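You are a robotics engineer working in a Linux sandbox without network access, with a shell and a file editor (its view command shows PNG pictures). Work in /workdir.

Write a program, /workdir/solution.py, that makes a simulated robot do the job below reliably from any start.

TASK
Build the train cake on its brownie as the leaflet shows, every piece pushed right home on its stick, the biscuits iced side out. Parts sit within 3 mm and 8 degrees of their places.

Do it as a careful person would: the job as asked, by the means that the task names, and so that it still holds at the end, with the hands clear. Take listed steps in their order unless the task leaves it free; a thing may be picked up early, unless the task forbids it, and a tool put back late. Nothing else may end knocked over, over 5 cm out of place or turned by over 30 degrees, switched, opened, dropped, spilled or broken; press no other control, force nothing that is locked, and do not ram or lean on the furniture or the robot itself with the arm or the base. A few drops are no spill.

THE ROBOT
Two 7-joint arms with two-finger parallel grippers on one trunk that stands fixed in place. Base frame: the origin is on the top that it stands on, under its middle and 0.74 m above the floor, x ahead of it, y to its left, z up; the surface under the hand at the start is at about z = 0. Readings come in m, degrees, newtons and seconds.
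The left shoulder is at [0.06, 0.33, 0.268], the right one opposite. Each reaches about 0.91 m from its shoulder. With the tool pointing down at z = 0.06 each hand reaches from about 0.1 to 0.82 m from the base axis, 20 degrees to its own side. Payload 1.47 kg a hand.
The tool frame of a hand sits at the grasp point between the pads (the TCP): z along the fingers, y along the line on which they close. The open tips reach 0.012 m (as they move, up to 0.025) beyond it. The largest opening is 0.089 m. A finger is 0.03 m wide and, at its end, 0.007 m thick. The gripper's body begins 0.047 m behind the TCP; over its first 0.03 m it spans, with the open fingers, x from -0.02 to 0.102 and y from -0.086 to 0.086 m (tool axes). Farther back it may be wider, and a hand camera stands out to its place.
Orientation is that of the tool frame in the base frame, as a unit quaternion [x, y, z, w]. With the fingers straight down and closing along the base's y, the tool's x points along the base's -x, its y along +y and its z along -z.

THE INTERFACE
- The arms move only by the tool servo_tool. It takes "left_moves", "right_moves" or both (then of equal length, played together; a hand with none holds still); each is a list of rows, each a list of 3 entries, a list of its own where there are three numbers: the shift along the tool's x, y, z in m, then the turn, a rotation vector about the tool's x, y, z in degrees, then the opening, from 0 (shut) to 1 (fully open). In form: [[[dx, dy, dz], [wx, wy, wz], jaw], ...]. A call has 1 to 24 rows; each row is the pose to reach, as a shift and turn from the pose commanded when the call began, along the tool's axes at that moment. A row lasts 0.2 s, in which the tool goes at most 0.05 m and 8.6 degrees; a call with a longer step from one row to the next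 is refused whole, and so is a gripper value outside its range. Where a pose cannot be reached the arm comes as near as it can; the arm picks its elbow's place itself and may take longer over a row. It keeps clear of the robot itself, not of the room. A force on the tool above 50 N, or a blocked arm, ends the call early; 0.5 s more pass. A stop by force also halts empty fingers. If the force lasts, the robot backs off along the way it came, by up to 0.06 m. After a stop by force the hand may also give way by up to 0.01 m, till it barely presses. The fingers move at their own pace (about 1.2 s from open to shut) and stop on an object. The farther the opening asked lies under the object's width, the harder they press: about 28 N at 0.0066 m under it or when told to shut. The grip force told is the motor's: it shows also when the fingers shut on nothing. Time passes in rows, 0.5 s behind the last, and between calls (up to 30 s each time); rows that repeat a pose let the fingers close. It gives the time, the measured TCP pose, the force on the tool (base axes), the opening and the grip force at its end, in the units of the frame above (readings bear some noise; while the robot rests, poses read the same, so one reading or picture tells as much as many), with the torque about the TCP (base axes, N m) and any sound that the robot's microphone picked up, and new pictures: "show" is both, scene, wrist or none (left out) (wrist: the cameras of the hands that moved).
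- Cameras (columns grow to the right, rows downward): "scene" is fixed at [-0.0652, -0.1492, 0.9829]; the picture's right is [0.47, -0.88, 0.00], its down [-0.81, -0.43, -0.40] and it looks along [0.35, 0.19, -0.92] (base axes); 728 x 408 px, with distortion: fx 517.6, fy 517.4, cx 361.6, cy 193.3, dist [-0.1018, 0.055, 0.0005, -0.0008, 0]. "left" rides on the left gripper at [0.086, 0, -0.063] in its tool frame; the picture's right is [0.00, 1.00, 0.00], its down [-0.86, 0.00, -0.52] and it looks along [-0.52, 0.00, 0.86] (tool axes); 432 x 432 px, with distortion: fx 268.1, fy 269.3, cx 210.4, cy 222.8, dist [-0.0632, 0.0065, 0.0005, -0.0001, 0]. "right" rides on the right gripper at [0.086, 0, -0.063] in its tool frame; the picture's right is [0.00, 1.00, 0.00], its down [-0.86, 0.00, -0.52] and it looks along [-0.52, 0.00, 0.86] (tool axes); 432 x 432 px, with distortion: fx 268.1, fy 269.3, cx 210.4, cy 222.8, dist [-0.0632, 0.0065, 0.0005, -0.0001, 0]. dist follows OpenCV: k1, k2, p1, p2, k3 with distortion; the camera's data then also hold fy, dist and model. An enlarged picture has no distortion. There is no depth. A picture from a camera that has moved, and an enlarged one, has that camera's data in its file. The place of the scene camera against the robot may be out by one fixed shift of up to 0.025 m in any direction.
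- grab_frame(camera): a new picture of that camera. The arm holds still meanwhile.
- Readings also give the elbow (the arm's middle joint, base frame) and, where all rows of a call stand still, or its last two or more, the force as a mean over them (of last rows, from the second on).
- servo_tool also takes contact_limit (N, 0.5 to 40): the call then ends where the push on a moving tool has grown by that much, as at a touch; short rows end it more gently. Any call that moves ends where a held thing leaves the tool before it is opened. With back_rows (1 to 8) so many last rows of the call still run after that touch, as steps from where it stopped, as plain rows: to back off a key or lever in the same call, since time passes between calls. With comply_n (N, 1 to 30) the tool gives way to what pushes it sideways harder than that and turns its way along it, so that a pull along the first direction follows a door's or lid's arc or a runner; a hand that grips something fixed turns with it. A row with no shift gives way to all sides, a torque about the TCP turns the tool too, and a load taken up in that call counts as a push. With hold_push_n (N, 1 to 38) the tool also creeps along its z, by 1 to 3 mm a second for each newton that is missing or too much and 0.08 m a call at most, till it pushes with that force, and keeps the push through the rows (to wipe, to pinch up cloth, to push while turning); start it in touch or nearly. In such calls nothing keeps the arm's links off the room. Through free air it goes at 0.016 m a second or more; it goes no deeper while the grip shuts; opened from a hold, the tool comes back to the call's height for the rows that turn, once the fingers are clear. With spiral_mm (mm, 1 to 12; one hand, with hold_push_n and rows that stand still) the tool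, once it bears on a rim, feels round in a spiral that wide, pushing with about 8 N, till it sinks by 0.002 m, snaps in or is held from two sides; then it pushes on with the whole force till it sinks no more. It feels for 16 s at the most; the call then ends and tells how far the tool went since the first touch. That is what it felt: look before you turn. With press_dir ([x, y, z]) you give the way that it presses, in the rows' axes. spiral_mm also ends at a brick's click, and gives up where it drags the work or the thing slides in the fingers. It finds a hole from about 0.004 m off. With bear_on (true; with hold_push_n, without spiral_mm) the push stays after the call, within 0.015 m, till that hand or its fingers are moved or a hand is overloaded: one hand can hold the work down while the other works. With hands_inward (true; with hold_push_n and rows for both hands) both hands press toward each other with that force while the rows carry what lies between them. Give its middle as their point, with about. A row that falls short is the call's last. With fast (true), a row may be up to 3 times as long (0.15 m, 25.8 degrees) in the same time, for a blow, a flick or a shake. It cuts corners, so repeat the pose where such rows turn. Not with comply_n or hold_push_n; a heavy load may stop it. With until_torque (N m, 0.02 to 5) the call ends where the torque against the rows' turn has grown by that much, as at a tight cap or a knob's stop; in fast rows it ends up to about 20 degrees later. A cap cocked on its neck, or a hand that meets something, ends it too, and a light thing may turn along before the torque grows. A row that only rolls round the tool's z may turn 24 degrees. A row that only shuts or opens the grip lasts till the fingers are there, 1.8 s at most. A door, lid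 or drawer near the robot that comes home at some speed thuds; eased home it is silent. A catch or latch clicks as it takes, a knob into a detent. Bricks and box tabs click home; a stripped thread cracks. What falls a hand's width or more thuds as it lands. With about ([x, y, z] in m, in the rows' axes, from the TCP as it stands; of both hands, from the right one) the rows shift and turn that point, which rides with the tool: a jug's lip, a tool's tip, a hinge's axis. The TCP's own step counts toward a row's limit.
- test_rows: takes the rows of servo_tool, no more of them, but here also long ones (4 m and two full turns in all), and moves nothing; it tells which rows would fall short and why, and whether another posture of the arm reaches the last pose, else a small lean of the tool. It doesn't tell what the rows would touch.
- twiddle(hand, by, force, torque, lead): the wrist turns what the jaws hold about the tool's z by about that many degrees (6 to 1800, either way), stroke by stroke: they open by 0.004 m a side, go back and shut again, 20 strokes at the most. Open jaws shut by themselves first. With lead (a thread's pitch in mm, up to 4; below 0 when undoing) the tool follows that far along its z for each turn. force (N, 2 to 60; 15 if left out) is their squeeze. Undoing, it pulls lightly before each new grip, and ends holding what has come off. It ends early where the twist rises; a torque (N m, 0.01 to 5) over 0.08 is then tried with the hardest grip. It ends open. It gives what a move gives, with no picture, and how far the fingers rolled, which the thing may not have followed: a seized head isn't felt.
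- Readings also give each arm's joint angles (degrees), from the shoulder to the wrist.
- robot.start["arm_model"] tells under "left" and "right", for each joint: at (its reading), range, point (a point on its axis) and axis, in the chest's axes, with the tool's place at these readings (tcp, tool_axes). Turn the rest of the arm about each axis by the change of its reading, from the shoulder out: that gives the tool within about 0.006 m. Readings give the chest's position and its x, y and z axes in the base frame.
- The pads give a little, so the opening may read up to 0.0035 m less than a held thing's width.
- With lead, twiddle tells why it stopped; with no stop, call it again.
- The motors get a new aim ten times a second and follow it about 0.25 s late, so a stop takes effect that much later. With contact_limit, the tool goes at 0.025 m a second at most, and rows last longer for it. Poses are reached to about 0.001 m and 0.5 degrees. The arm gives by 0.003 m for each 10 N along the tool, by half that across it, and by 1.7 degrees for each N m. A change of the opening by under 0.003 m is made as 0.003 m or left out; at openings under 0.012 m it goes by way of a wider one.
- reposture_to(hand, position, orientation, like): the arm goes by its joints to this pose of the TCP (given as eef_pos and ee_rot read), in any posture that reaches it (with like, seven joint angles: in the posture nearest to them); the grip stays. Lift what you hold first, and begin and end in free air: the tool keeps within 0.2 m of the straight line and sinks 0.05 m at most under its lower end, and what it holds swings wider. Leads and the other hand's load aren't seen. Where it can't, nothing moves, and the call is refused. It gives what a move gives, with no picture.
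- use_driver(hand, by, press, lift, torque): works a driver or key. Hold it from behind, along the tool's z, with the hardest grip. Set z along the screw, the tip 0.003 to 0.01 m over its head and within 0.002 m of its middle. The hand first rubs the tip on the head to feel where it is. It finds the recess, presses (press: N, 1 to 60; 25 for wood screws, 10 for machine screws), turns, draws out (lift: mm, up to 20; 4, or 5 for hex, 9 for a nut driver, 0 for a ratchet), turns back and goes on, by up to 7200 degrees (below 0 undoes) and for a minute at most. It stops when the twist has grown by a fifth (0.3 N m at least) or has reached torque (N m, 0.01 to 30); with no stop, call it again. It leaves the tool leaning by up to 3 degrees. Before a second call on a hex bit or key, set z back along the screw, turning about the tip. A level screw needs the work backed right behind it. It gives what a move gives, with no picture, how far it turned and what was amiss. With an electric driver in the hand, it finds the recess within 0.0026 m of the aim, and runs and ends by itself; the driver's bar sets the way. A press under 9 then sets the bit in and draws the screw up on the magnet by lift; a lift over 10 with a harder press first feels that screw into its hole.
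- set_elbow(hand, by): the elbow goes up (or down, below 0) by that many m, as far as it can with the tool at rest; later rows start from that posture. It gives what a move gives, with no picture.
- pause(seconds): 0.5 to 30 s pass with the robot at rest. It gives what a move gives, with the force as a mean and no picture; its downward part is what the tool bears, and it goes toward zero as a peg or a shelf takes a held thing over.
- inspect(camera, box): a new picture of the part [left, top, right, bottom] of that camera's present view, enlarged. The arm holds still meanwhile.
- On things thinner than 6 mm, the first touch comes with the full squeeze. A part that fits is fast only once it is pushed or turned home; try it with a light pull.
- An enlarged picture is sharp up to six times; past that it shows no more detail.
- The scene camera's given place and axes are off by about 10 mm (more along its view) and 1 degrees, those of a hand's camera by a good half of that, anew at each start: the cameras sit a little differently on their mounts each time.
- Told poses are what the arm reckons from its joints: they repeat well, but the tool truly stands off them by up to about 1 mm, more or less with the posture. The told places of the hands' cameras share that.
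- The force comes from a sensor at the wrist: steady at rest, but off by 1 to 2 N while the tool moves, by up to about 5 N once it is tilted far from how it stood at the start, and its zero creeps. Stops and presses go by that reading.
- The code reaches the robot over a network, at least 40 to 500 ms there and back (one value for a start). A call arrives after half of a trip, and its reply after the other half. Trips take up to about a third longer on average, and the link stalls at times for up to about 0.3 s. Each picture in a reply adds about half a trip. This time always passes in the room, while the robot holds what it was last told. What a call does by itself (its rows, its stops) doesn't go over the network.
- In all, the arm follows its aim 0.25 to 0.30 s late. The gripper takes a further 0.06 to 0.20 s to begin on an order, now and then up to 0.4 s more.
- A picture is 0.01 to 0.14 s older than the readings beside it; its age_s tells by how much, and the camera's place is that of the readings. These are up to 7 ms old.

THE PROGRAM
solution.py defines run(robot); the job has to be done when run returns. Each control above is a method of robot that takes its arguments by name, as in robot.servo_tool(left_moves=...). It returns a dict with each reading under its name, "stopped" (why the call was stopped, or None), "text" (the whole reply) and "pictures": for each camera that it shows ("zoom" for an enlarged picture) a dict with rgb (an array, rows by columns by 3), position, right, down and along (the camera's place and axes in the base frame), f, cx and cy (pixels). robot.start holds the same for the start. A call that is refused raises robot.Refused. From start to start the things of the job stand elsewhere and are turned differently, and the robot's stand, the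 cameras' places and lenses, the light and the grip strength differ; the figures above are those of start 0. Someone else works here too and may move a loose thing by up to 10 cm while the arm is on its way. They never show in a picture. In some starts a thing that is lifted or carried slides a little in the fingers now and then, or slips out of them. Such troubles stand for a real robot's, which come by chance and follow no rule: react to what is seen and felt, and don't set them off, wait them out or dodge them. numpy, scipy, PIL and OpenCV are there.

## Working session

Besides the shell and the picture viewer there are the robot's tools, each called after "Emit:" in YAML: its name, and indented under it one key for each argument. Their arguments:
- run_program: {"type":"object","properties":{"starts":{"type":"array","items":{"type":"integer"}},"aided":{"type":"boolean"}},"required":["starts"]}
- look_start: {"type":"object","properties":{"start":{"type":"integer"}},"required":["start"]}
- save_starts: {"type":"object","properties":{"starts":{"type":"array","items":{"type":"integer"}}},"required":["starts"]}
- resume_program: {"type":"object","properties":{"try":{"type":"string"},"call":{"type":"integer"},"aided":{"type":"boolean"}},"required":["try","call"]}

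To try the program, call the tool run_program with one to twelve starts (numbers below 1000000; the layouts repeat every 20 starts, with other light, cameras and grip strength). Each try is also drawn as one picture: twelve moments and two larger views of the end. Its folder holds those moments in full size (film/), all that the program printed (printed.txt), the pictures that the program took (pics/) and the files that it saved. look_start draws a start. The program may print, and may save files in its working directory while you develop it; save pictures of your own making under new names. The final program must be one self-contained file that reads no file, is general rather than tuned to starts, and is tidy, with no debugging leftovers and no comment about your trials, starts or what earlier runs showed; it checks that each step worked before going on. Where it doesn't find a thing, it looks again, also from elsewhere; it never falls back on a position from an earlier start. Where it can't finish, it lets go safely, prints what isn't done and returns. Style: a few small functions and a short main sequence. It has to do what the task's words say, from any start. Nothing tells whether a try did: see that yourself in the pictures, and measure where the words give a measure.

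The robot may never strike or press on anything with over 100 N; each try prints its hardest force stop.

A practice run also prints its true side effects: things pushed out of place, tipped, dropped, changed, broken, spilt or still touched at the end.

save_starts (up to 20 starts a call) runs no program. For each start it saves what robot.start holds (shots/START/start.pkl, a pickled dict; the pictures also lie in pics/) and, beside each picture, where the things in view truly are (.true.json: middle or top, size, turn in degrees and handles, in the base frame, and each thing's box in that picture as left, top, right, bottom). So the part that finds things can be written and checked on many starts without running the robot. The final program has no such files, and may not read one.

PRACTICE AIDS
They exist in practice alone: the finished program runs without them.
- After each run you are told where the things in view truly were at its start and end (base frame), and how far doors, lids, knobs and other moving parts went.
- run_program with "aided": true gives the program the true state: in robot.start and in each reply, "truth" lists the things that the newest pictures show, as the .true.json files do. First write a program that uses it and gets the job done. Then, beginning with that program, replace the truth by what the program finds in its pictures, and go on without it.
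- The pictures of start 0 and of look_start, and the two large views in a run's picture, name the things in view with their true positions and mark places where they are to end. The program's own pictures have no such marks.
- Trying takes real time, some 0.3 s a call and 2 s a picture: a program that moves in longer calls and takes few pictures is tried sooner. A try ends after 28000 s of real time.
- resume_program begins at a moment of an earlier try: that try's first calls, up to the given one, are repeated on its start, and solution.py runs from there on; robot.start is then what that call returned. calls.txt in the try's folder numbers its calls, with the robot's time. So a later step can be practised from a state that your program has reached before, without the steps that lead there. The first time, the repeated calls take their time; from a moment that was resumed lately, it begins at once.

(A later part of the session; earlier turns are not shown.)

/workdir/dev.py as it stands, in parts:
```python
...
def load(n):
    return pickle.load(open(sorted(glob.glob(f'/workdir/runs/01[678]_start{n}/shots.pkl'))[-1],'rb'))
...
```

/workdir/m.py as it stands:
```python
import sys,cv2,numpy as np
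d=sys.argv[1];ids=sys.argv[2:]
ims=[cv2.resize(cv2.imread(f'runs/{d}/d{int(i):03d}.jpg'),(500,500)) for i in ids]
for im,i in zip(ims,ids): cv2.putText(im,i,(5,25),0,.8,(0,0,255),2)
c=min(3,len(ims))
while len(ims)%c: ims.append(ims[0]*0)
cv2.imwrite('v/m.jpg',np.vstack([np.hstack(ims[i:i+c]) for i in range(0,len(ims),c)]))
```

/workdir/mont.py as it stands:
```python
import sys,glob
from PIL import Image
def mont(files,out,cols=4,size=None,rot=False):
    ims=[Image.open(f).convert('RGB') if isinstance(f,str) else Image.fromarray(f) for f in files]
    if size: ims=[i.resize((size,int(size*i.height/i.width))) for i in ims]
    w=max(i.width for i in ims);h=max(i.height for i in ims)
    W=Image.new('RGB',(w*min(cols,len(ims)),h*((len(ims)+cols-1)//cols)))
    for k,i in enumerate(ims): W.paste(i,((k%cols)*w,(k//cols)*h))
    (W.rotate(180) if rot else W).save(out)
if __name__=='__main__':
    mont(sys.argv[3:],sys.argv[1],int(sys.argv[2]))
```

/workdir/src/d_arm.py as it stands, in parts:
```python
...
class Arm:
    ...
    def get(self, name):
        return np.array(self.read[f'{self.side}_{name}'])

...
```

```bash
cd /workdir && cat t11.py; cat dev.py | head -80
```

```text
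from dev import *
class R:
    start=pickle.load(open('/workdir/shots/0/start.pkl','rb'))
n=int(sys.argv[1]);K=eval(sys.argv[2])
sc=Scene(R);sc.reaches=lambda *a:True
TT=true_things(n);sc.train=[t for t in TT if t.kind is CHASSIS];sc.fixed+=[t for t in TT if t.kind in(None,LEAFLET)];sc.loose=[t for t in TT if t.kind not in(None,LEAFLET,CHASSIS)]
for st in STEPS:
    seat=st.base(sc).T@st.seat;c=[t for t in sc.loose if t.kind is st.kind]
    p=min(c,key=lambda t:apart(t.T,seat)[0])
    if st.kind is K: break
    p.T=seat;sc.loose.remove(p);sc.train.append(p)
show('piece',p.T);print(p.points[:,2].min())
stops=[taking(sc,p),laying(sc,p,K.rests[:1])]
for g,gr in enumerate(K.grasps):
    row=[]
    for s in stops:
        st_=np.min([a.strain(s.poses[g]) for a in sc.arms],0);best=np.inf
        for q in np.argsort(st_):
            if st_[q]>=best: break
            best=min(best,st_[q]+s.crowding(g,q))
        row.append(best)
        if row[0]==np.inf: break
    if row[0]<np.inf: print(g,'lean %.0f'%np.degrees(np.arccos(-gr.T[2,2])),inv(gr.T)[:3,3]*1e3,'cost %.1f'%gr.cost,np.array(row))
import pickle,json,glob,time,sys
from mont import mont
exec(''.join(open(f).read() for f in sorted(glob.glob('/workdir/src/*.py'))))
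note=lambda *a,**k:None
np.set_printoptions(precision=2,suppress=True,linewidth=200)
def truth(n):
    out={}
    for f in glob.glob(f'/workdir/shots/{n%20}/pics/*.true.json'):
        for t in json.load(open(f))['things']: out[(t['name'],tuple(t['centre']))]=t
    return list(out.values())
def true_things(n):
    out=[]
    for t in truth(n):
        c,Y,nm=np.array(t['centre']),turn(EZ,t['yaw']-90),t['name']
        P=pose(c)@Y
        if 'chassis' in nm: out.append(Thing(CHASSIS.shape,P@shift(0,0,-69),CHASSIS))
        for key,k in(('large',LARGE),('small',SMALL),('ring',RING),('chocolate biscuit',BISCUIT)):
            if nm.startswith(key): out.append(Thing(k.shape,P@turn(EY,90),k))
        if 'boiler' in nm: out.append(Thing(BOILER.shape,P@shift(-8,0,-.5),BOILER))
        if 'cab' in nm: out.append(Thing(CAB.shape,P@shift(0,0,-34),CAB))
        if 'roof' in nm: out.append(Thing(ROOF.shape,P@shift(0,0,-11),ROOF))
        if 'gum' in nm: out.append(Thing(GUMDROP.shape,P@turn(EY,t['tilt']),GUMDROP))
        if 'funnel' in nm: out.append(Thing(FUNNEL.shape,P@turn(EY,t['tilt'])@shift(0,0,-10),FUNNEL))
        if 'board' in nm: out.append(Thing(board_shape(1 if 'first' in nm else -1),P@turn(EZ,180)@shift(0,0,-16)))
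        if 'leaflet' in nm: out.append(Thing(leaflet_shape(),P@turn(EZ,180)@shift(-96.5,0,-133)@turn(EY,-60),LEAFLET))
    return out
def overlay(view,things,scale=2,others=None):
    im=cv2.resize(np.clip((view.tone/16)**2-6,0,255).astype(np.uint8),None,fx=scale,fy=scale,interpolation=cv2.INTER_CUBIC)
    for t in things:
        P=visible_edges(t,view,[o for o in (things if others is None else others) if o is not t])[0]
        for u,v in (view.project(P)+.5)*scale-.5: cv2.circle(im,(int(u*16),int(v*16)),int(7*scale),(0,255,255),-1,cv2.LINE_AA,4)
    return im
def show(name,T): print(name,T[:3,3]*1e3,Rotation.from_matrix(T[:3,:3]).as_euler('xyz',degrees=True))
def load(n):
    return pickle.load(open(sorted(glob.glob(f'/workdir/runs/01[678]_start{n}/shots.pkl'))[-1],'rb'))
def calibrated(n):
    import os
    f=f'/workdir/v/cal{n}.pkl';S=load(n);C=[t for t in true_things(n) if t.kind is CHASSIS][0]
    eyes=pickle.load(open(f,'rb')) if os.path.exists(f) else {}
    out={}
    for side in('left','right'):
        ss=[s for s in S if s['hand']==side];bal=white_balance(ss[0]['pic'])
        mk=lambda s,e:View(s['pic'],e,bal,[Thing(hand_shape(s['w']),s['T'])])
        if side not in eyes:
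            V=[mk(s,np.eye(4)) for s in ss[:5]]
            c,q=fit(C,V,[],(20,20,2,.5,.5,10),(10,8,8,6,5,4,3,2,1.5,1,.7),calibrate=True)
            eyes[side]=inv(V[0].told)@V[0].T;print(n,side,'q %.2f'%q,'dC',(c.T-C.T)[:3,3]*1e3,'eye',eyes[side][:3,3]*1e3,np.degrees(rotvec(eyes[side][:3,:3])),bal)
        out[side]=[mk(s,eyes[side]) for s in ss]
    pickle.dump(eyes,open(f,'wb'));return out
```

```bash
cd /workdir && for s in 9 ; do echo START $s; awk '/===== dome/{p=1} p' runs/024_start$s/log.txt | grep -v '    out' | cut -c1-190 | head -60; done
```

```text
START 9
2119 ===== dome 1258.30 1314.50
2132       flips 0.58 0.36 0.98
2132   recheck gumdrop 0.58 @[358.6 -135.0 27.2] d<[0.4 -0.3 -0.3] [-0.9 0.3 -0.1]>
2132   neighbour funnel 0.45 @[307.5 339.4 16.0] d<[7.7 -7.2 -3.7] [-1.0 2.2 -12.5]>
2154       flips 0.80 0.00
2154   recheck funnel 0.80 @[300.7 345.4 20.5] d<[0.0 0.7 1.1] [0.1 -0.1 -0.2]>
2167 plan right 2.12 grasp 1.46 strain [0.1 0.2] crowd [0.0 0.3] checks 890 <[354.4 -136.9 56.6] az 35 lean 2 to 95> <[200.4 1.5 133.3] az -12 lean 1 to 63>
2173   above 0.44 @[358.6 -134.8 27.2] d<[-0.0 0.2 0.0] [0.1 0.0 -0.0]> 137 137
2176   hover 0.71 @[358.8 -134.7 27.3] d<[0.2 0.3 0.2] [0.6 0.3 -0.0]>
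     (d109)
2182   grip -0.60 22.40 0.10
2186   grip 2.60 21.60 4.10
2191   in hand 0.67 12 @[6.7 -0.3 26.2] d<[2.2 -0.3 -3.9] [-0.3 -2.9 -0.1]> 4.10
     (d110)
2192 plan right 5.40 grasp 0 strain [0.2] crowd [5.2] checks 23 <[197.3 1.8 129.7] az -12 lean 3 to 154>
2201   above 0.92 @[202.7 0.0 68.7] d<[-0.3 -0.2 0.2] [0.1 0.0 -0.0]> 937 2096
2205   in hand 0.76 12 @[4.8 -0.1 27.2] d<[-1.8 0.2 1.0] [0.1 -7.0 0.0]> 3.70
     (d111)
2206   base 0.93 @[170.4 3.9 80.0] d<[0.0 -0.5 1.7] [0.8 -0.1 -0.1]>
     (d112)
2207 plan right 5.72 grasp 0 strain [0.2] crowd [5.5] checks 23 <[202.6 -10.0 131.6] az 73 lean 10 to -105>
2215   in hand 0.70 12 @[7.6 -0.5 26.9] d<[2.7 -0.4 -0.3] [0.5 11.4 0.0]> 4.50
     (d113)
2216   base 0.98 @[170.6 4.7 80.2] d<[0.2 0.8 0.2] [-0.5 -0.1 0.0]>
     (d114)
2217 plan right 1.86 grasp 0 strain [0.2] crowd [1.7] checks 19 <[198.3 1.8 133.0] az -13 lean 2 to 26>
2226   in hand 0.84 10 @[4.9 -0.3 27.6] d<[-2.7 0.2 0.7] [0.3 -11.8 0.0]> 4.10
     (d115)
2227   base 0.92 @[170.7 3.9 80.4] d<[0.1 -0.8 0.2] [0.7 0.2 0.0]>
     (d116)
2228 plan right 7.48 grasp 0 strain [0.3] crowd [7.2] checks 23 <[202.5 -10.4 132.2] az 72 lean 11 to -110>
2235   in hand 0.78 12 @[4.9 -0.4 27.6] d<[0.0 -0.1 0.0] [-0.2 -1.5 -0.1]> 4.10
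     (d117)
2237   base 0.99 @[170.6 4.5 80.3] d<[-0.1 0.6 -0.1] [-0.6 -0.2 -0.0]>
     (d118)
2241   in hand 0.74 12 @[7.3 -0.6 24.2] d<[2.4 -0.1 -3.4] [-0.2 -3.0 -0.1]> 4.50
     (d119)
2243   base 0.97 @[170.7 4.6 80.2] d<[0.1 0.1 -0.1] [-0.2 0.1 -0.0]>
     (d120)
2287   felt to -1.50
2299   base 0.96 @[170.5 4.6 80.0] d<[-0.2 -0.0 -0.3] [0.1 0.1 0.2]>
     (d121)
2300   seated dome 0.45 5 <[-0.2 0.5 12.3] [-0.5 -0.7 0.0]>
     (d122)
2320   base 0.91 @[170.5 4.4 81.5] d<[0.0 -0.2 1.6] [0.3 -0.2 -0.3]>
     (d123)
2320   seated dome 0.36 5 <[-0.7 -0.8 14.8] [0.3 -1.1 0.0]>
     (d124)
2328 plan left 1.77 grasp 0.70 strain [0.1] crowd [0.9] checks 1077 <[205.2 -0.3 134.6] az -7 lean 0 to 38>
2334   above 0.27 @[205.3 -2.0 122.0] d<[0.2 -1.7 -0.0] [0.1 0.0 -0.0]> 119 137
2336   hover 0.35 @[205.6 -2.2 121.9] d<[0.5 -1.9 -0.1] [0.4 0.1 -0.0]>
     (d125)
2344   grip -0.60 22.40 0.10
2353   grip 2.60 19.60 0.30
2363   grip 5.80 17.20 0.30
2368 TROUBLE the fingers found no gumdrop
2369   base 0.80 @[170.6 4.2 82.5] d<[0.1 -0.2 1.0] [0.1 -0.1 0.1]>
     (d126)
2370   seated dome 0.55 5 <[0.2 -0.1 2.9] [0.5 0.5 -0.0]>
     (d127)
```

```bash
cd /workdir && for s in 6 ; do echo START $s; awk '/===== dome/{p=1} p' runs/024_start$s/log.txt | cut -c1-190 | head -60; done; for n in $(seq 0 19); do python - <<E
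import json,glob
out={}
for f in glob.glob('/workdir/shots/$n/pics/*.true.json'):
    for t in json.load(open(f))['things']:
        if 'gum' in t['name'] or 'funnel' in t['name']: out[t['name']]=t
print($n,[(k[:9],[round(x*1000) for x in t['centre']],t.get('tilt'),t.get('yaw')) for k,t in sorted(out.items())])
E
done
```

```text
START 6
1736 ===== dome 756.70 941.90
1751       flips 0.53 0.51 0.00
1751   recheck gumdrop 0.53 @[389.9 -119.4 33.0] d<[5.5 -13.5 -2.4] [-6.0 14.8 -172.6]>
1761 no plan 2 2884
1784 plan right 11.94 grasp 1.46 strain [3.2 6.1] crowd [1.1 0.1] checks 2267 <[387.6 -96.5 49.0] az -48 lean 38 to 72> <[242.8 28.4 137.1] az 149 lean 60 to 149>
1792   above 0.35 @[390.7 -120.8 32.9] d<[0.7 -1.3 -0.1] [-0.0 -0.0 -0.1]> 137 137
1795   hover 0.30 @[390.5 -121.0 33.0] d<[0.5 -1.6 -0.0] [-0.2 -0.1 -0.2]>
     (d086)
1803   grip -0.60 24.00 3.00
1807   in hand 0.43 12 @[7.9 -0.1 28.5] d<[-3.1 -0.1 2.9] [-0.3 2.8 0.6]> 3.50
     (d087)
1808 no plan 1 23
1809 plan right 6.92 grasp 0 strain [6.6] crowd [0.3] checks 12 <[238.5 31.4 134.5] az 150 lean 62 to 148>
1822   above 0.28 @[254.3 21.0 68.3] d<[0.1 -0.1 -0.0] [0.1 0.1 0.1]> 28 2096
1827   in hand 0.52 12 @[2.4 0.1 32.4] d<[-5.3 0.2 3.7] [-0.3 -32.8 0.3]> 2.90
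     (d088)
1828   base 0.86 @[222.3 19.7 79.6] d<[0.2 0.3 1.1] [-2.3 -0.3 0.4]>
     (d089)
1829 plan right 8.05 grasp 0 strain [3.9] crowd [4.2] checks 23 <[255.0 8.7 135.4] az -94 lean 27 to -98>
1846   in hand 0.44 12 @[6.3 0.3 29.0] d<[3.9 0.2 -3.4] [0.6 -1.9 -0.3]> 2.90
     (d090)
1847   base 0.98 @[221.2 19.4 79.6] d<[-1.1 -0.3 -0.0] [4.0 0.5 -0.2]>
     (d091)
1853   in hand 0.53 12 @[5.3 0.4 29.8] d<[-1.0 0.1 0.8] [0.5 2.2 -0.3]> 2.80
     (d092)
1855   base 0.98 @[220.9 19.1 79.8] d<[-0.2 -0.3 0.2] [0.9 0.1 0.1]>
     (d093)
1860     out 22 push 0.21 side [0.1 -0.3 -0.0] g 3.50 [0.0 -0.1 0.3]
1863     out 19 push 0.21 side [-0.0 -0.2 -0.0] g 3.50 [0.0 -0.2 0.1]
1864     out 16 push 0.10 side [-0.0 -0.1 -0.0] g 3.20 [0.3 -0.6 0.1]
1867     out 13 push 0.11 side [-0.1 -0.2 -0.0] g 3.10 [0.2 -0.5 -0.1]
1870     out 3 push 1.12 side [0.4 -0.3 -0.0] g 3.10 [0.0 -0.3 0.2]
1877     out 1.50 push 0.40 side [0.1 -0.1 -0.0] g 2.20 [0.0 -0.3 0.4]
1883     out 0.00 push 0.60 side [-0.0 -0.1 -0.0] g 2.60 [-0.3 -0.3 -0.6]
1890     out -1.50 push 2.63 side [-0.5 -0.6 -0.0] g 2.30 [-0.2 -0.5 0.6]
1890   felt to -1.50
1909   base 0.97 @[221.4 19.5 79.8] d<[0.4 0.4 0.0] [0.6 -0.0 -0.1]>
     (d094)
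1910   seated dome 0.22 5 <[-0.0 -0.0 8.8] [0.1 -0.1 -0.0]>
     (d095)
1929   base 0.94 @[221.9 19.7 81.5] d<[0.5 0.2 1.7] [-2.6 -0.1 0.1]>
     (d096)
1929   seated dome 0.19 5 <[-0.0 -0.0 10.9] [0.2 0.0 -0.0]>
     (d097)
1944   recheck gumdrop 0.14 @[262.0 11.9 103.6] d<[6.3 -6.3 -1.0] [0.3 0.4 0.3]>
1967       flips 0.47 0.31 0.02
1968   search gumdrop 0.47 @[213.7 -39.3 24.1]
1990       flips 0.49 0.33 0.33
1990   recheck gumdrop 0.49 @[212.3 -42.4 21.1] d<[-1.4 -3.1 -3.0] [-0.6 -0.6 -0.2]>
2013   refused left <[212.1 -50.3 50.8] az -82 lean 3 to 143>
2014 plan left 3.62 grasp 2.06 strain [0.2 0.2] crowd [0.3 0.9] checks 2025 <[209.7 -50.3 50.7] az -97 lean 3 to 143> <[251.3 12.6 136.5] az -128 lean 1 to -83>
2022   above 0.48 @[210.8 -43.3 20.9] d<[-1.4 -0.9 -0.2] [0.1 0.1 0.0]> 114 137
2025   hover 0.59 @[211.0 -44.0 20.5] d<[-1.3 -1.6 -0.6] [0.3 -1.1 0.1]>
     (d098)
2038   grip -0.60 22.80 0.00
2052   grip 2.60 21.10 4.20
2059 TROUBLE stopped in row 4 (left hand): the held thing left the tool; the commanded pose is now the measured one
2086       flips 0.43 0.40 -0.25
2086   recheck gumdrop 0.40 @[219.3 -40.7 19.1] d<[7.6 3.3 4.1] [-7.2 -0.5 -167.9]>
2106       flips 0.53 0.41 0.76
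0 [('gumdrop d', [375, -309, 28], 0, 13.0), ('wafer fun', [260, 228, 19], 78, 11.0)]
1 [('gumdrop d', [292, -270, 28], 0, -39.0), ('wafer fun', [358, 229, 19], 78, -117.0)]
2 [('gumdrop d', [302, -290, 28], 0, 112.0), ('wafer fun', [317, 319, 19], 78, -14.0)]
3 [('gumdrop d', [432, -275, 28], 0, -1.0), ('wafer fun', [295, 304, 19], 78, 40.0)]
4 [('gumdrop d', [323, -290, 28], 0, 79.0), ('wafer fun', [346, 170, 19], 78, -107.0)]
5 [('gumdrop d', [507, -358, 11], 93, 114.0), ('wafer fun', [351, 138, 19], 79, 66.0)]
6 [('gumdrop d', [386, -112, 28], 0, -11.0), ('wafer fun', [409, 314, 17], 91, -123.0)]
7 [('gumdrop d', [424, -225, 28], 0, 129.0), ('wafer fun', [469, 454, 30], 180, 165.0)]
8 [('gumdrop d', [351, -415, 32], 0, -94.0), ('wafer fun', [294, 213, 19], 78, 97.0)]
9 [('gumdrop d', [360, -135, 28], 0, -9.0), ('wafer fun', [302, 345, 19], 78, -53.0)]
10 [('gumdrop d', [311, -341, 28], 0, 125.0), ('wafer fun', [415, 209, 19], 78, -85.0)]
11 [('gumdrop d', [268, -174, 28], 0, -30.0), ('wafer fun', [411, 270, 13], 67, -95.0)]
12 [('gumdrop d', [270, -255, 28], 0, 173.0)]
13 [('gumdrop d', [328, -289, 28], 0, -10.0), ('wafer fun', [396, 350, 13], 85, -102.0)]
14 [('gumdrop d', [388, -215, 19], 93, 1.0), ('wafer fun', [276, 265, 19], 78, 172.0)]
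15 [('gumdrop d', [272, -195, 28], 0, 82.0), ('wafer fun', [280, 379, 19], 78, 77.0)]
16 [('gumdrop d', [264, -196, 28], 0, -62.0), ('wafer fun', [289, 239, 19], 78, -115.0)]
17 [('gumdrop d', [490, -299, 11], 93, 156.0), ('wafer fun', [418, 152, 17], 94, 96.0)]
18 [('gumdrop d', [405, -387, 28], 0, 155.0), ('wafer fun', [294, 216, 19], 79, 3.0)]
19 [('gumdrop d', [328, -229, 28], 0, 2.0), ('wafer fun', [440, 292, 13], 67, -84.0)]
```

```bash
cd /workdir && python m.py 024_start6 86 87 88 90 92 95 97 98 99 && cp v/m.jpg v/m6.jpg && python m.py 024_start9 109 110 111 113 117 119 122 124 125 && cp v/m.jpg v/m9.jpg
```

```text
(no output)
```

View /workdir/v/m6.jpg

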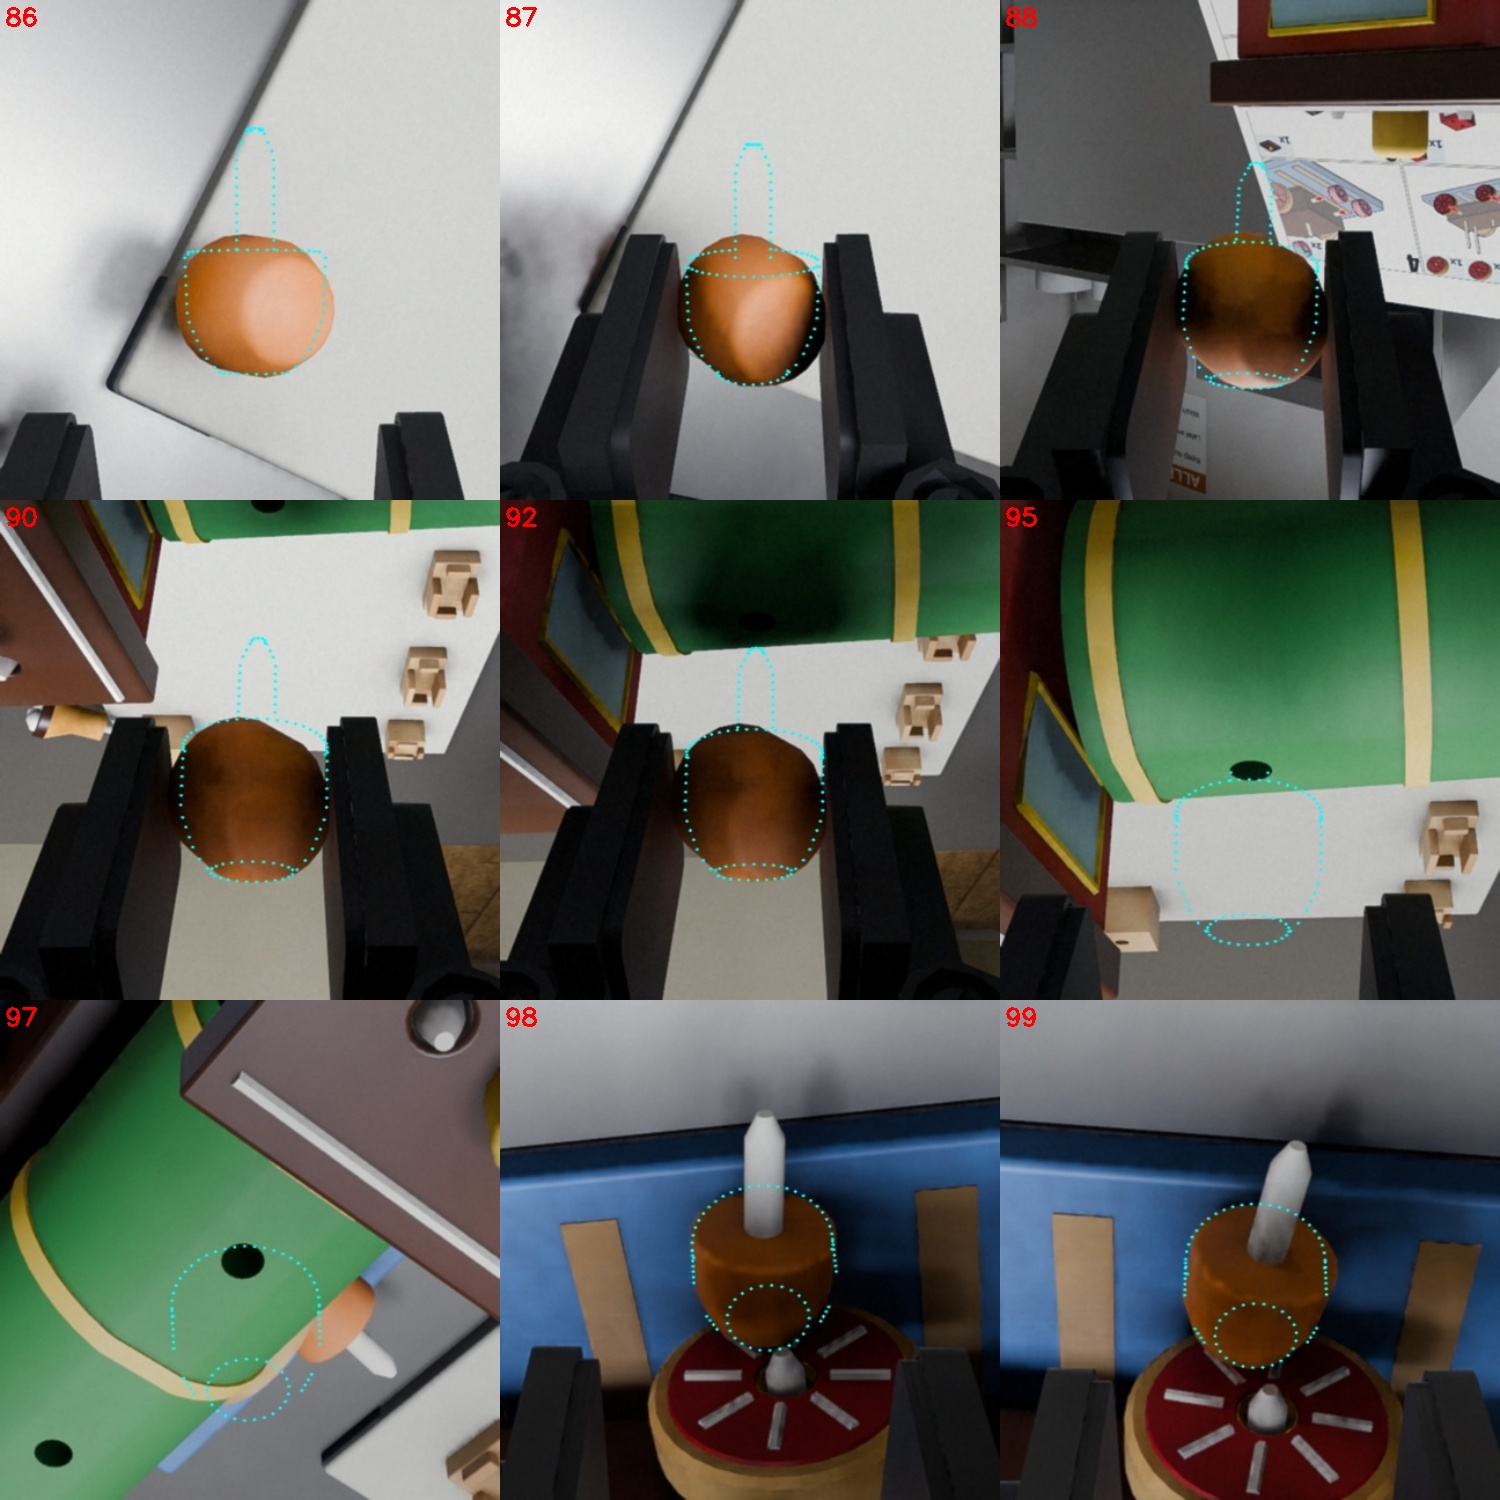

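View /workdir/v/m9.jpg

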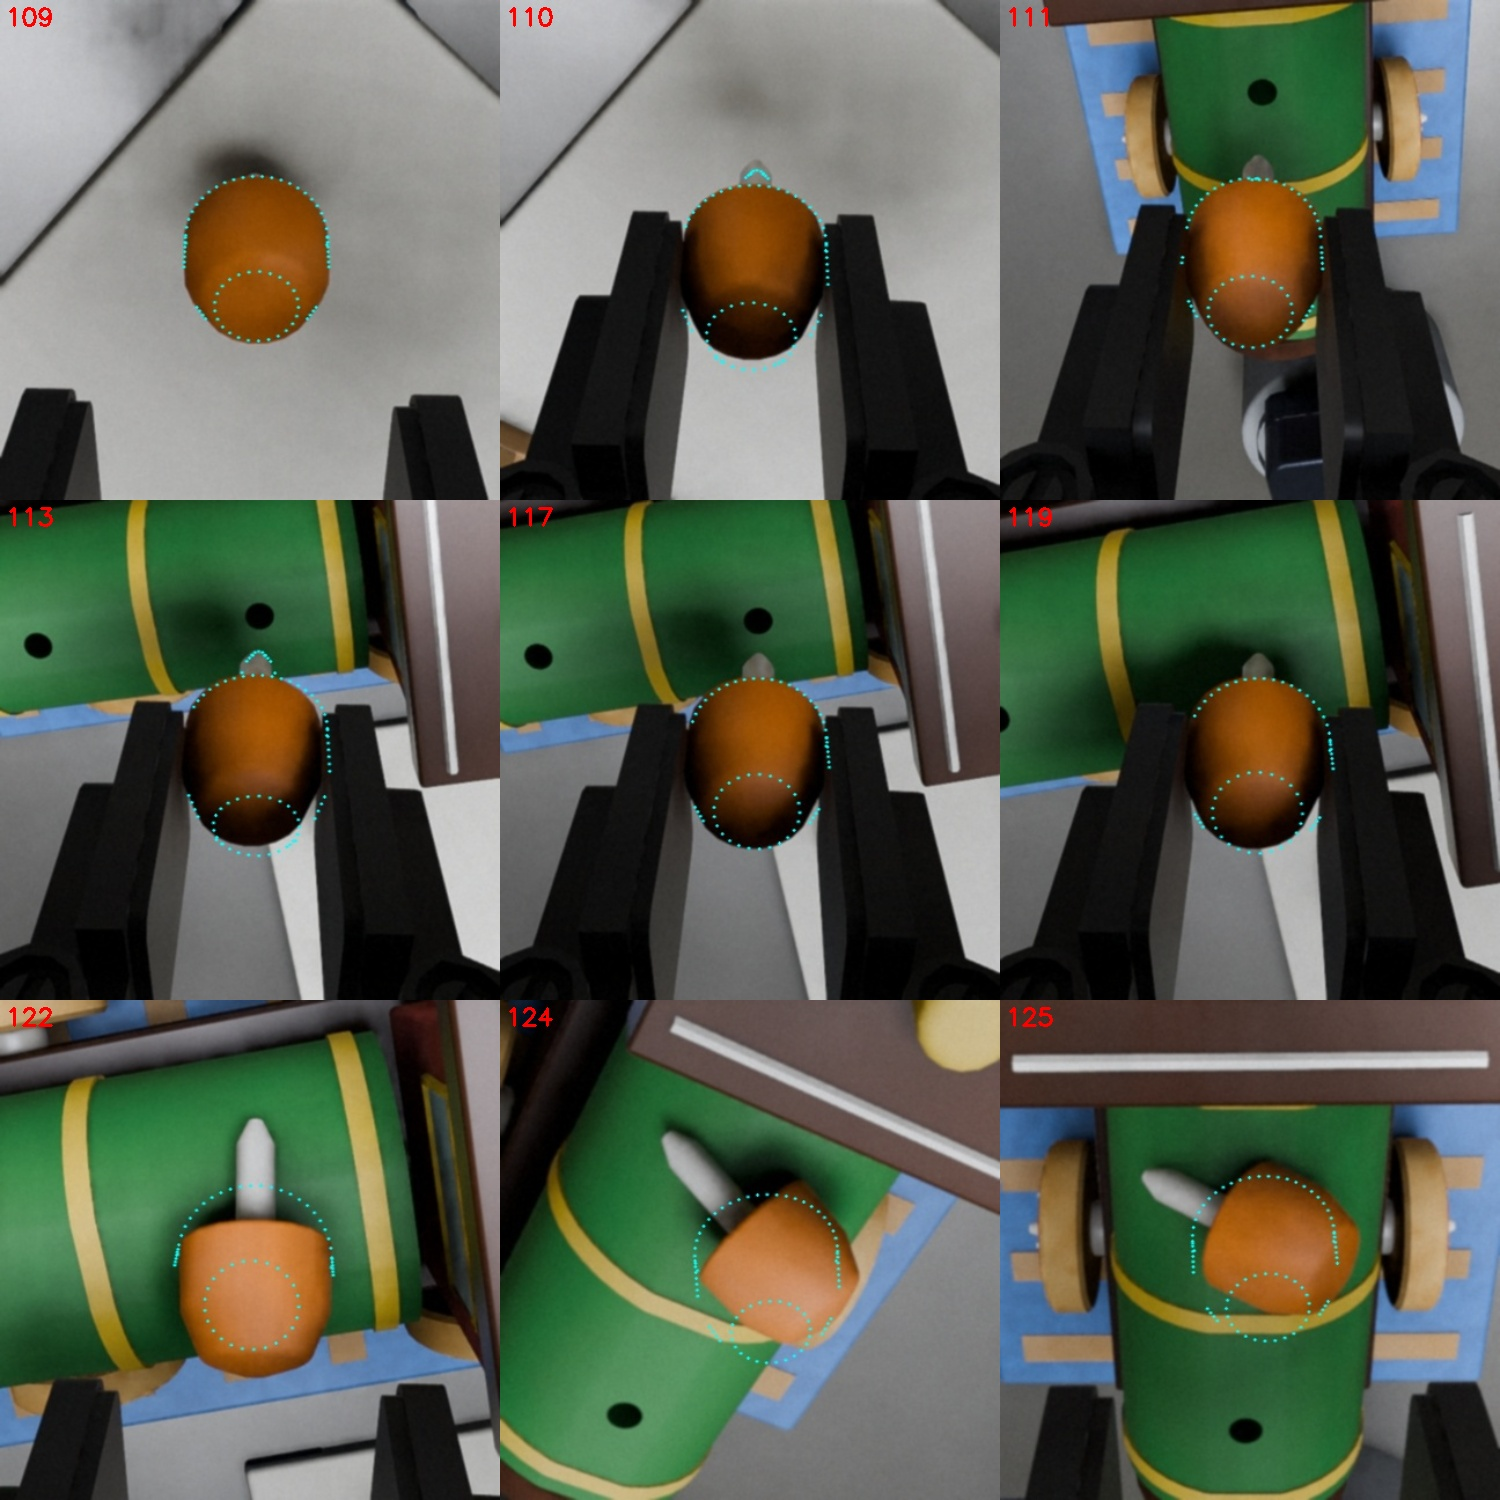

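```bash
cd /workdir && awk '/===== dome/{p=1} p' runs/024_start9/log.txt | grep '    out' | head -9; ls runs/024_start9/pics | wc -l; ls runs/024_start9/pics | sed -n '1,12p;400,406p'; cat runs/024_start9/pics/$(ls runs/024_start9/pics | sed -n 401p) | head -c 900; echo; sed -n '300,304p' runs/024_start9/calls.txt | cut -c1-300; du -sh runs; df -h . | tail -1
```

```text
2254     out 22 push -0.90 side [-0.2 0.0 0.0] g 4.50 [-0.5 -0.3 0.2]
2259     out 19 push -1.10 side [-0.4 0.1 0.0] g 4.70 [-0.3 -0.1 -0.1]
2263     out 16 push -1.60 side [0.0 -0.1 0.0] g 4.40 [-0.4 0.0 -0.1]
2268     out 13 push -1.70 side [0.0 -0.1 0.0] g 4.30 [-0.1 0.3 0.2]
2272     out 3 push 1.19 side [-0.5 -0.3 0.0] g 4.00 [-0.0 -0.8 0.3]
2277     out 1.50 push 0.39 side [-0.4 -0.5 0.0] g 4.40 [-0.2 -0.6 0.2]
2281     out 0.00 push 2.29 side [-0.8 -1.1 0.0] g 4.30 [-0.3 -0.7 1.3]
2287     out -1.50 push 3.68 side [-1.2 -1.9 0.0] g 4.10 [-0.0 -0.7 1.3]
2420     out 3.71 push 1.20 side [0.1 -0.1 0.0] g 2.40 [-0.3 0.0 0.5]
826
000_left.json
000_left.png
000_right.json
000_right.png
000_scene.json
000_scene.png
007_left.json
007_left.png
010_left.json
010_left.png
012_left.json
012_left.png
250_zoom.png
255_zoom.json
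255_zoom.png
259_zoom.json
259_zoom.png
262_zoom.json
262_zoom.png
{"position": [0.3687, 0.3172, 0.1136], "right": [-1.0, -0.0079, 0.0022], "down": [-0.004, 0.7083, 0.7059], "along": [-0.0072, 0.7058, -0.7084], "f": 454.3, "cx": 198.3, "cy": 57.9, "age_s": 0.126}
300 526.3 s servo_tool
301 526.3 s inspect
302 526.5 s inspect
303 526.7 s test_rows
304 529.9 s servo_tool
1.3G	runs
/dev/vda        252G  2.8G   79G   4% /
```

```bash
cd /workdir && awk '/===== boiler [0-9]/{p=1} p' runs/024_start8/log.txt | cut -c1-170 | head -48; grep -h -A12 'felt to \(8\|9\|10\|12\)' runs/024_start[17]/log.txt | grep -v '   out\|(d' | cut -c1-120 | head -30
```

```text
1031 ===== boiler 460.90 569.80
1054       flips 0.87 0.85 0.35
1054   recheck boiler 0.87 @[310.9 65.8 33.4] d<[0.1 0.3 1.3] [-0.6 0.2 0.0]>
1054   neighbour cab 0.51 @[302.1 -237.7 39.2] d<[-1.5 -9.4 -2.5] [-0.4 0.4 2.2]>
1074       flips 0.87 0.47 0.77
1074   recheck cab 0.87 @[303.5 -228.6 41.3] d<[0.2 0.1 -0.4] [0.3 -0.3 -0.3]>
1081 plan left 1.03 grasp 0.00 strain [0.1 0.9] crowd [0.0 0.0] checks 4 <[303.1 66.3 43.9] az -4 lean 0 to -81> <[233.7 -83.9 89.8] az 179 lean 0 to 49>
1089   above 0.94 @[310.7 66.0 33.2] d<[-0.1 0.2 -0.2] [-0.1 0.2 -0.1]> 704 802
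1092   hover 0.91 @[310.9 65.6 33.5] d<[0.0 -0.2 0.1] [-0.2 0.2 -0.1]>
     (d054)
1099   grip 3.40 50.00 1.90
1104   grip 6.60 48.80 2.60
1109   in hand 0.81 1 @[8.4 -0.6 10.9] d<[0.6 -0.6 -0.1] [-0.2 -0.5 -0.0]> 1.60
     (d055)
1109 plan left 0.90 grasp 0 strain [0.9] crowd [0.0] checks 2 <[234.3 -83.3 90.2] az 179 lean 0 to 4>
1123   above 0.84 @[258.6 -83.8 69.4] d<[-0.4 0.4 1.8] [0.1 0.3 0.1]> 681 2096
1127   in hand 0.80 2 @[7.4 0.7 11.8] d<[-1.0 1.3 0.9] [0.3 0.3 0.1]> 1.90
     (d056)
1128   base 0.96 @[258.4 -83.5 69.4] d<[-0.5 0.7 1.8] [0.0 0.2 0.1]>
     (d057)
1134   in hand 0.78 12 @[7.4 1.3 11.8] d<[0.0 0.5 0.0] [-0.1 0.1 0.0]> 2.40
     (d058)
1135   base 0.87 @[258.8 -83.5 69.3] d<[0.4 -0.1 -0.1] [0.0 0.0 -0.1]>
     (d059)
1142     out 24.40 push 0.20 side [0.2 0.2 -0.0] g 2.10 [-0.5 -0.4 -0.1]
1144     out 21.40 push 0.00 side [0.4 0.1 -0.0] g 2.40 [-0.3 -0.0 -0.2]
1148     out 18.40 push 1.30 side [-0.5 0.6 0.0] g 1.70 [-0.6 -0.3 0.7]
1151 TROUBLE stopped in row 3 (left hand): the held thing left the tool; the commanded pose is now the measured one
1157   recheck boiler 0.00 @[233.5 -83.6 30.0] d<[0.0 0.0 0.0] [0.0 0.0 0.0]>
1157   search boiler 0 None
1157   recheck boiler 0.00 @[233.5 -83.6 30.0] d<[0.0 0.0 0.0] [0.0 0.0 0.0]>
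1269   search boiler 0 None
1269   recheck boiler 0.00 @[233.5 -83.6 30.0] d<[0.0 0.0 0.0] [0.0 0.0 0.0]>
1269   search boiler 0 None
1269   recheck boiler 0.00 @[233.5 -83.6 30.0] d<[0.0 0.0 0.0] [0.0 0.0 0.0]>
1269   search boiler 0 None
1269 TROUBLE the boiler is not to be seen
1269   recheck boiler 0.00 @[233.5 -83.6 30.0] d<[0.0 0.0 0.0] [0.0 0.0 0.0]>
1269   search boiler 0 None
1269   recheck boiler 0.00 @[233.5 -83.6 30.0] d<[0.0 0.0 0.0] [0.0 0.0 0.0]>
1379   search boiler 0 None
1379   recheck boiler 0.00 @[233.5 -83.6 30.0] d<[0.0 0.0 0.0] [0.0 0.0 0.0]>
1379   search boiler 0 None
1379   recheck boiler 0.00 @[233.5 -83.6 30.0] d<[0.0 0.0 0.0] [0.0 0.0 0.0]>
1379   search boiler 0 None
1379 TROUBLE the boiler is not to be seen
1379   recheck boiler 0.00 @[233.5 -83.6 30.0] d<[0.0 0.0 0.0] [0.0 0.0 0.0]>
1379   search boiler 0 None
```

```bash
cd /workdir && for s in 1 4 9 7; do echo START $s; grep -v '(d\|flips' runs/024_start$s/log.txt | grep -m1 -B5 -A7 'TROUBLE.*left the' | cut -c1-170; done; grep -h -A4 'felt to \([5-9]\|1[0-9]\)' runs/024_start*/log.txt | grep -v '   out\|(d\|base\|--' | cut -c1-120 | head
```

```text
START 1
1511   above 0.97 @[437.9 -267.7 20.0] d<[0.6 -0.2 1.3] [-0.0 0.3 0.0]> 471 471
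1515   hover 0.81 @[437.4 -267.4 18.9] d<[0.1 0.1 0.2] [-0.3 0.1 0.1]>
1521   grip 4.50 69.50 10.90
1527   in hand 0.75 12 @[-0.1 -0.6 12.9] d<[-0.3 -0.6 0.8] [-0.1 -0.8 -0.1]> 11.90
1529 plan right 0.23 grasp 0 strain [0.2] crowd [0.0] checks 2 <[371.4 -65.9 148.3] az 0 lean 1 to 154>
1532 TROUBLE stopped in row 8 (right hand): the held thing left the tool; the commanded pose is now the measured one
1549   recheck roof 0.91 @[437.2 -268.0 18.7] d<[0.1 -3.4 1.7] [-0.1 -0.4 -22.5]>
1552 plan right 1.63 grasp 0.70 strain [0.2 0.2] crowd [0.5 0.0] checks 80 <[437.2 -267.9 30.4] az -22 lean 0 to 160> <[371.4 -65.3 147.1] az 0 lean 0 to 105>
1557   above 0.96 @[437.7 -268.1 19.9] d<[0.5 -0.1 1.3] [-0.0 -0.0 0.1]> 471 471
1560   hover 0.81 @[437.4 -267.7 18.6] d<[0.2 0.2 -0.0] [-0.3 -0.1 0.3]>
1567   grip 4.50 69.50 10.70
1572   in hand 0.80 6 @[-0.4 -0.5 12.9] d<[-0.3 -0.5 0.7] [-0.3 -1.3 -0.2]> 11.60
1573 plan right 0.23 grasp 0 strain [0.2] crowd [0.0] checks 2 <[371.6 -65.8 148.3] az -0 lean 1 to 173>
START 4
1897 plan left 7.47 grasp 0.76 strain [0.6 6.0] crowd [0.1 0.0] checks 299 <[318.7 176.3 44.4] az -11 lean 18 to 169> <[265.1 0.5 148.4] az 51 lean 60 to 52>
1904   above 0.84 @[345.4 171.2 19.9] d<[-0.3 -0.1 -0.1] [-0.1 -0.3 -0.1]> 271 274
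1906   hover 0.87 @[345.5 171.1 19.8] d<[-0.2 -0.2 -0.2] [-0.1 -0.6 -0.1]>
1914   grip -0.60 32.90 0.10
1918   grip 2.60 31.30 2.80
1920 TROUBLE stopped in row 9 (left hand): the held thing left the tool; the commanded pose is now the measured one
1937   recheck funnel 0.13 @[359.3 167.9 20.2] d<[4.3 -2.1 4.7] [-0.2 -2.6 -4.5]>
1959   search funnel 0.69 @[348.5 169.8 20.0]
1974   recheck funnel 0.77 @[348.8 170.0 19.8] d<[0.3 0.2 -0.2] [0.1 0.3 -0.1]>
1977 plan left 7.53 grasp 0.76 strain [0.6 6.0] crowd [0.2 0.0] checks 303 <[321.8 175.0 44.1] az -10 lean 19 to 170> <[265.1 0.5 148.4] az 51 lean 60 to 52>
1983   above 0.86 @[348.7 170.0 19.5] d<[-0.1 0.0 -0.2] [-0.1 -0.7 0.1]> 265 274
1987   hover 0.84 @[348.6 170.0 19.7] d<[-0.2 0.0 -0.1] [-0.1 -0.5 0.1]>
1993   grip -0.60 32.90 0.00
START 9
START 7
 744   felt to 8.15
 756   seated rear left wheel 0.90 3 <[0.2 0.0 8.1] [-1.9 6.1 0.0]>
 948   felt to 9.70
 955   seated right buffer 0.90 3 <[-0.1 -0.1 -9.0] [-0.2 -1.0 -0.0]>
1323   felt to 8.00
1337   seated boiler door 0.81 2 <[0.5 0.1 6.8] [-0.1 3.9 0.0]>
 650   felt to 12.30
 654 plan right 1.34 grasp 0 strain [0.1] crowd [1.2] checks 4 <[273.1 -56.2 48.2] az 90 lean 0 to -75>
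 662   in hand 0.90 1 @[7.8 0.4 12.3] d<[-0.1 0.0 -0.1] [-0.0 0.4 -0.0]> 18.10
 959   felt to 9.70
```

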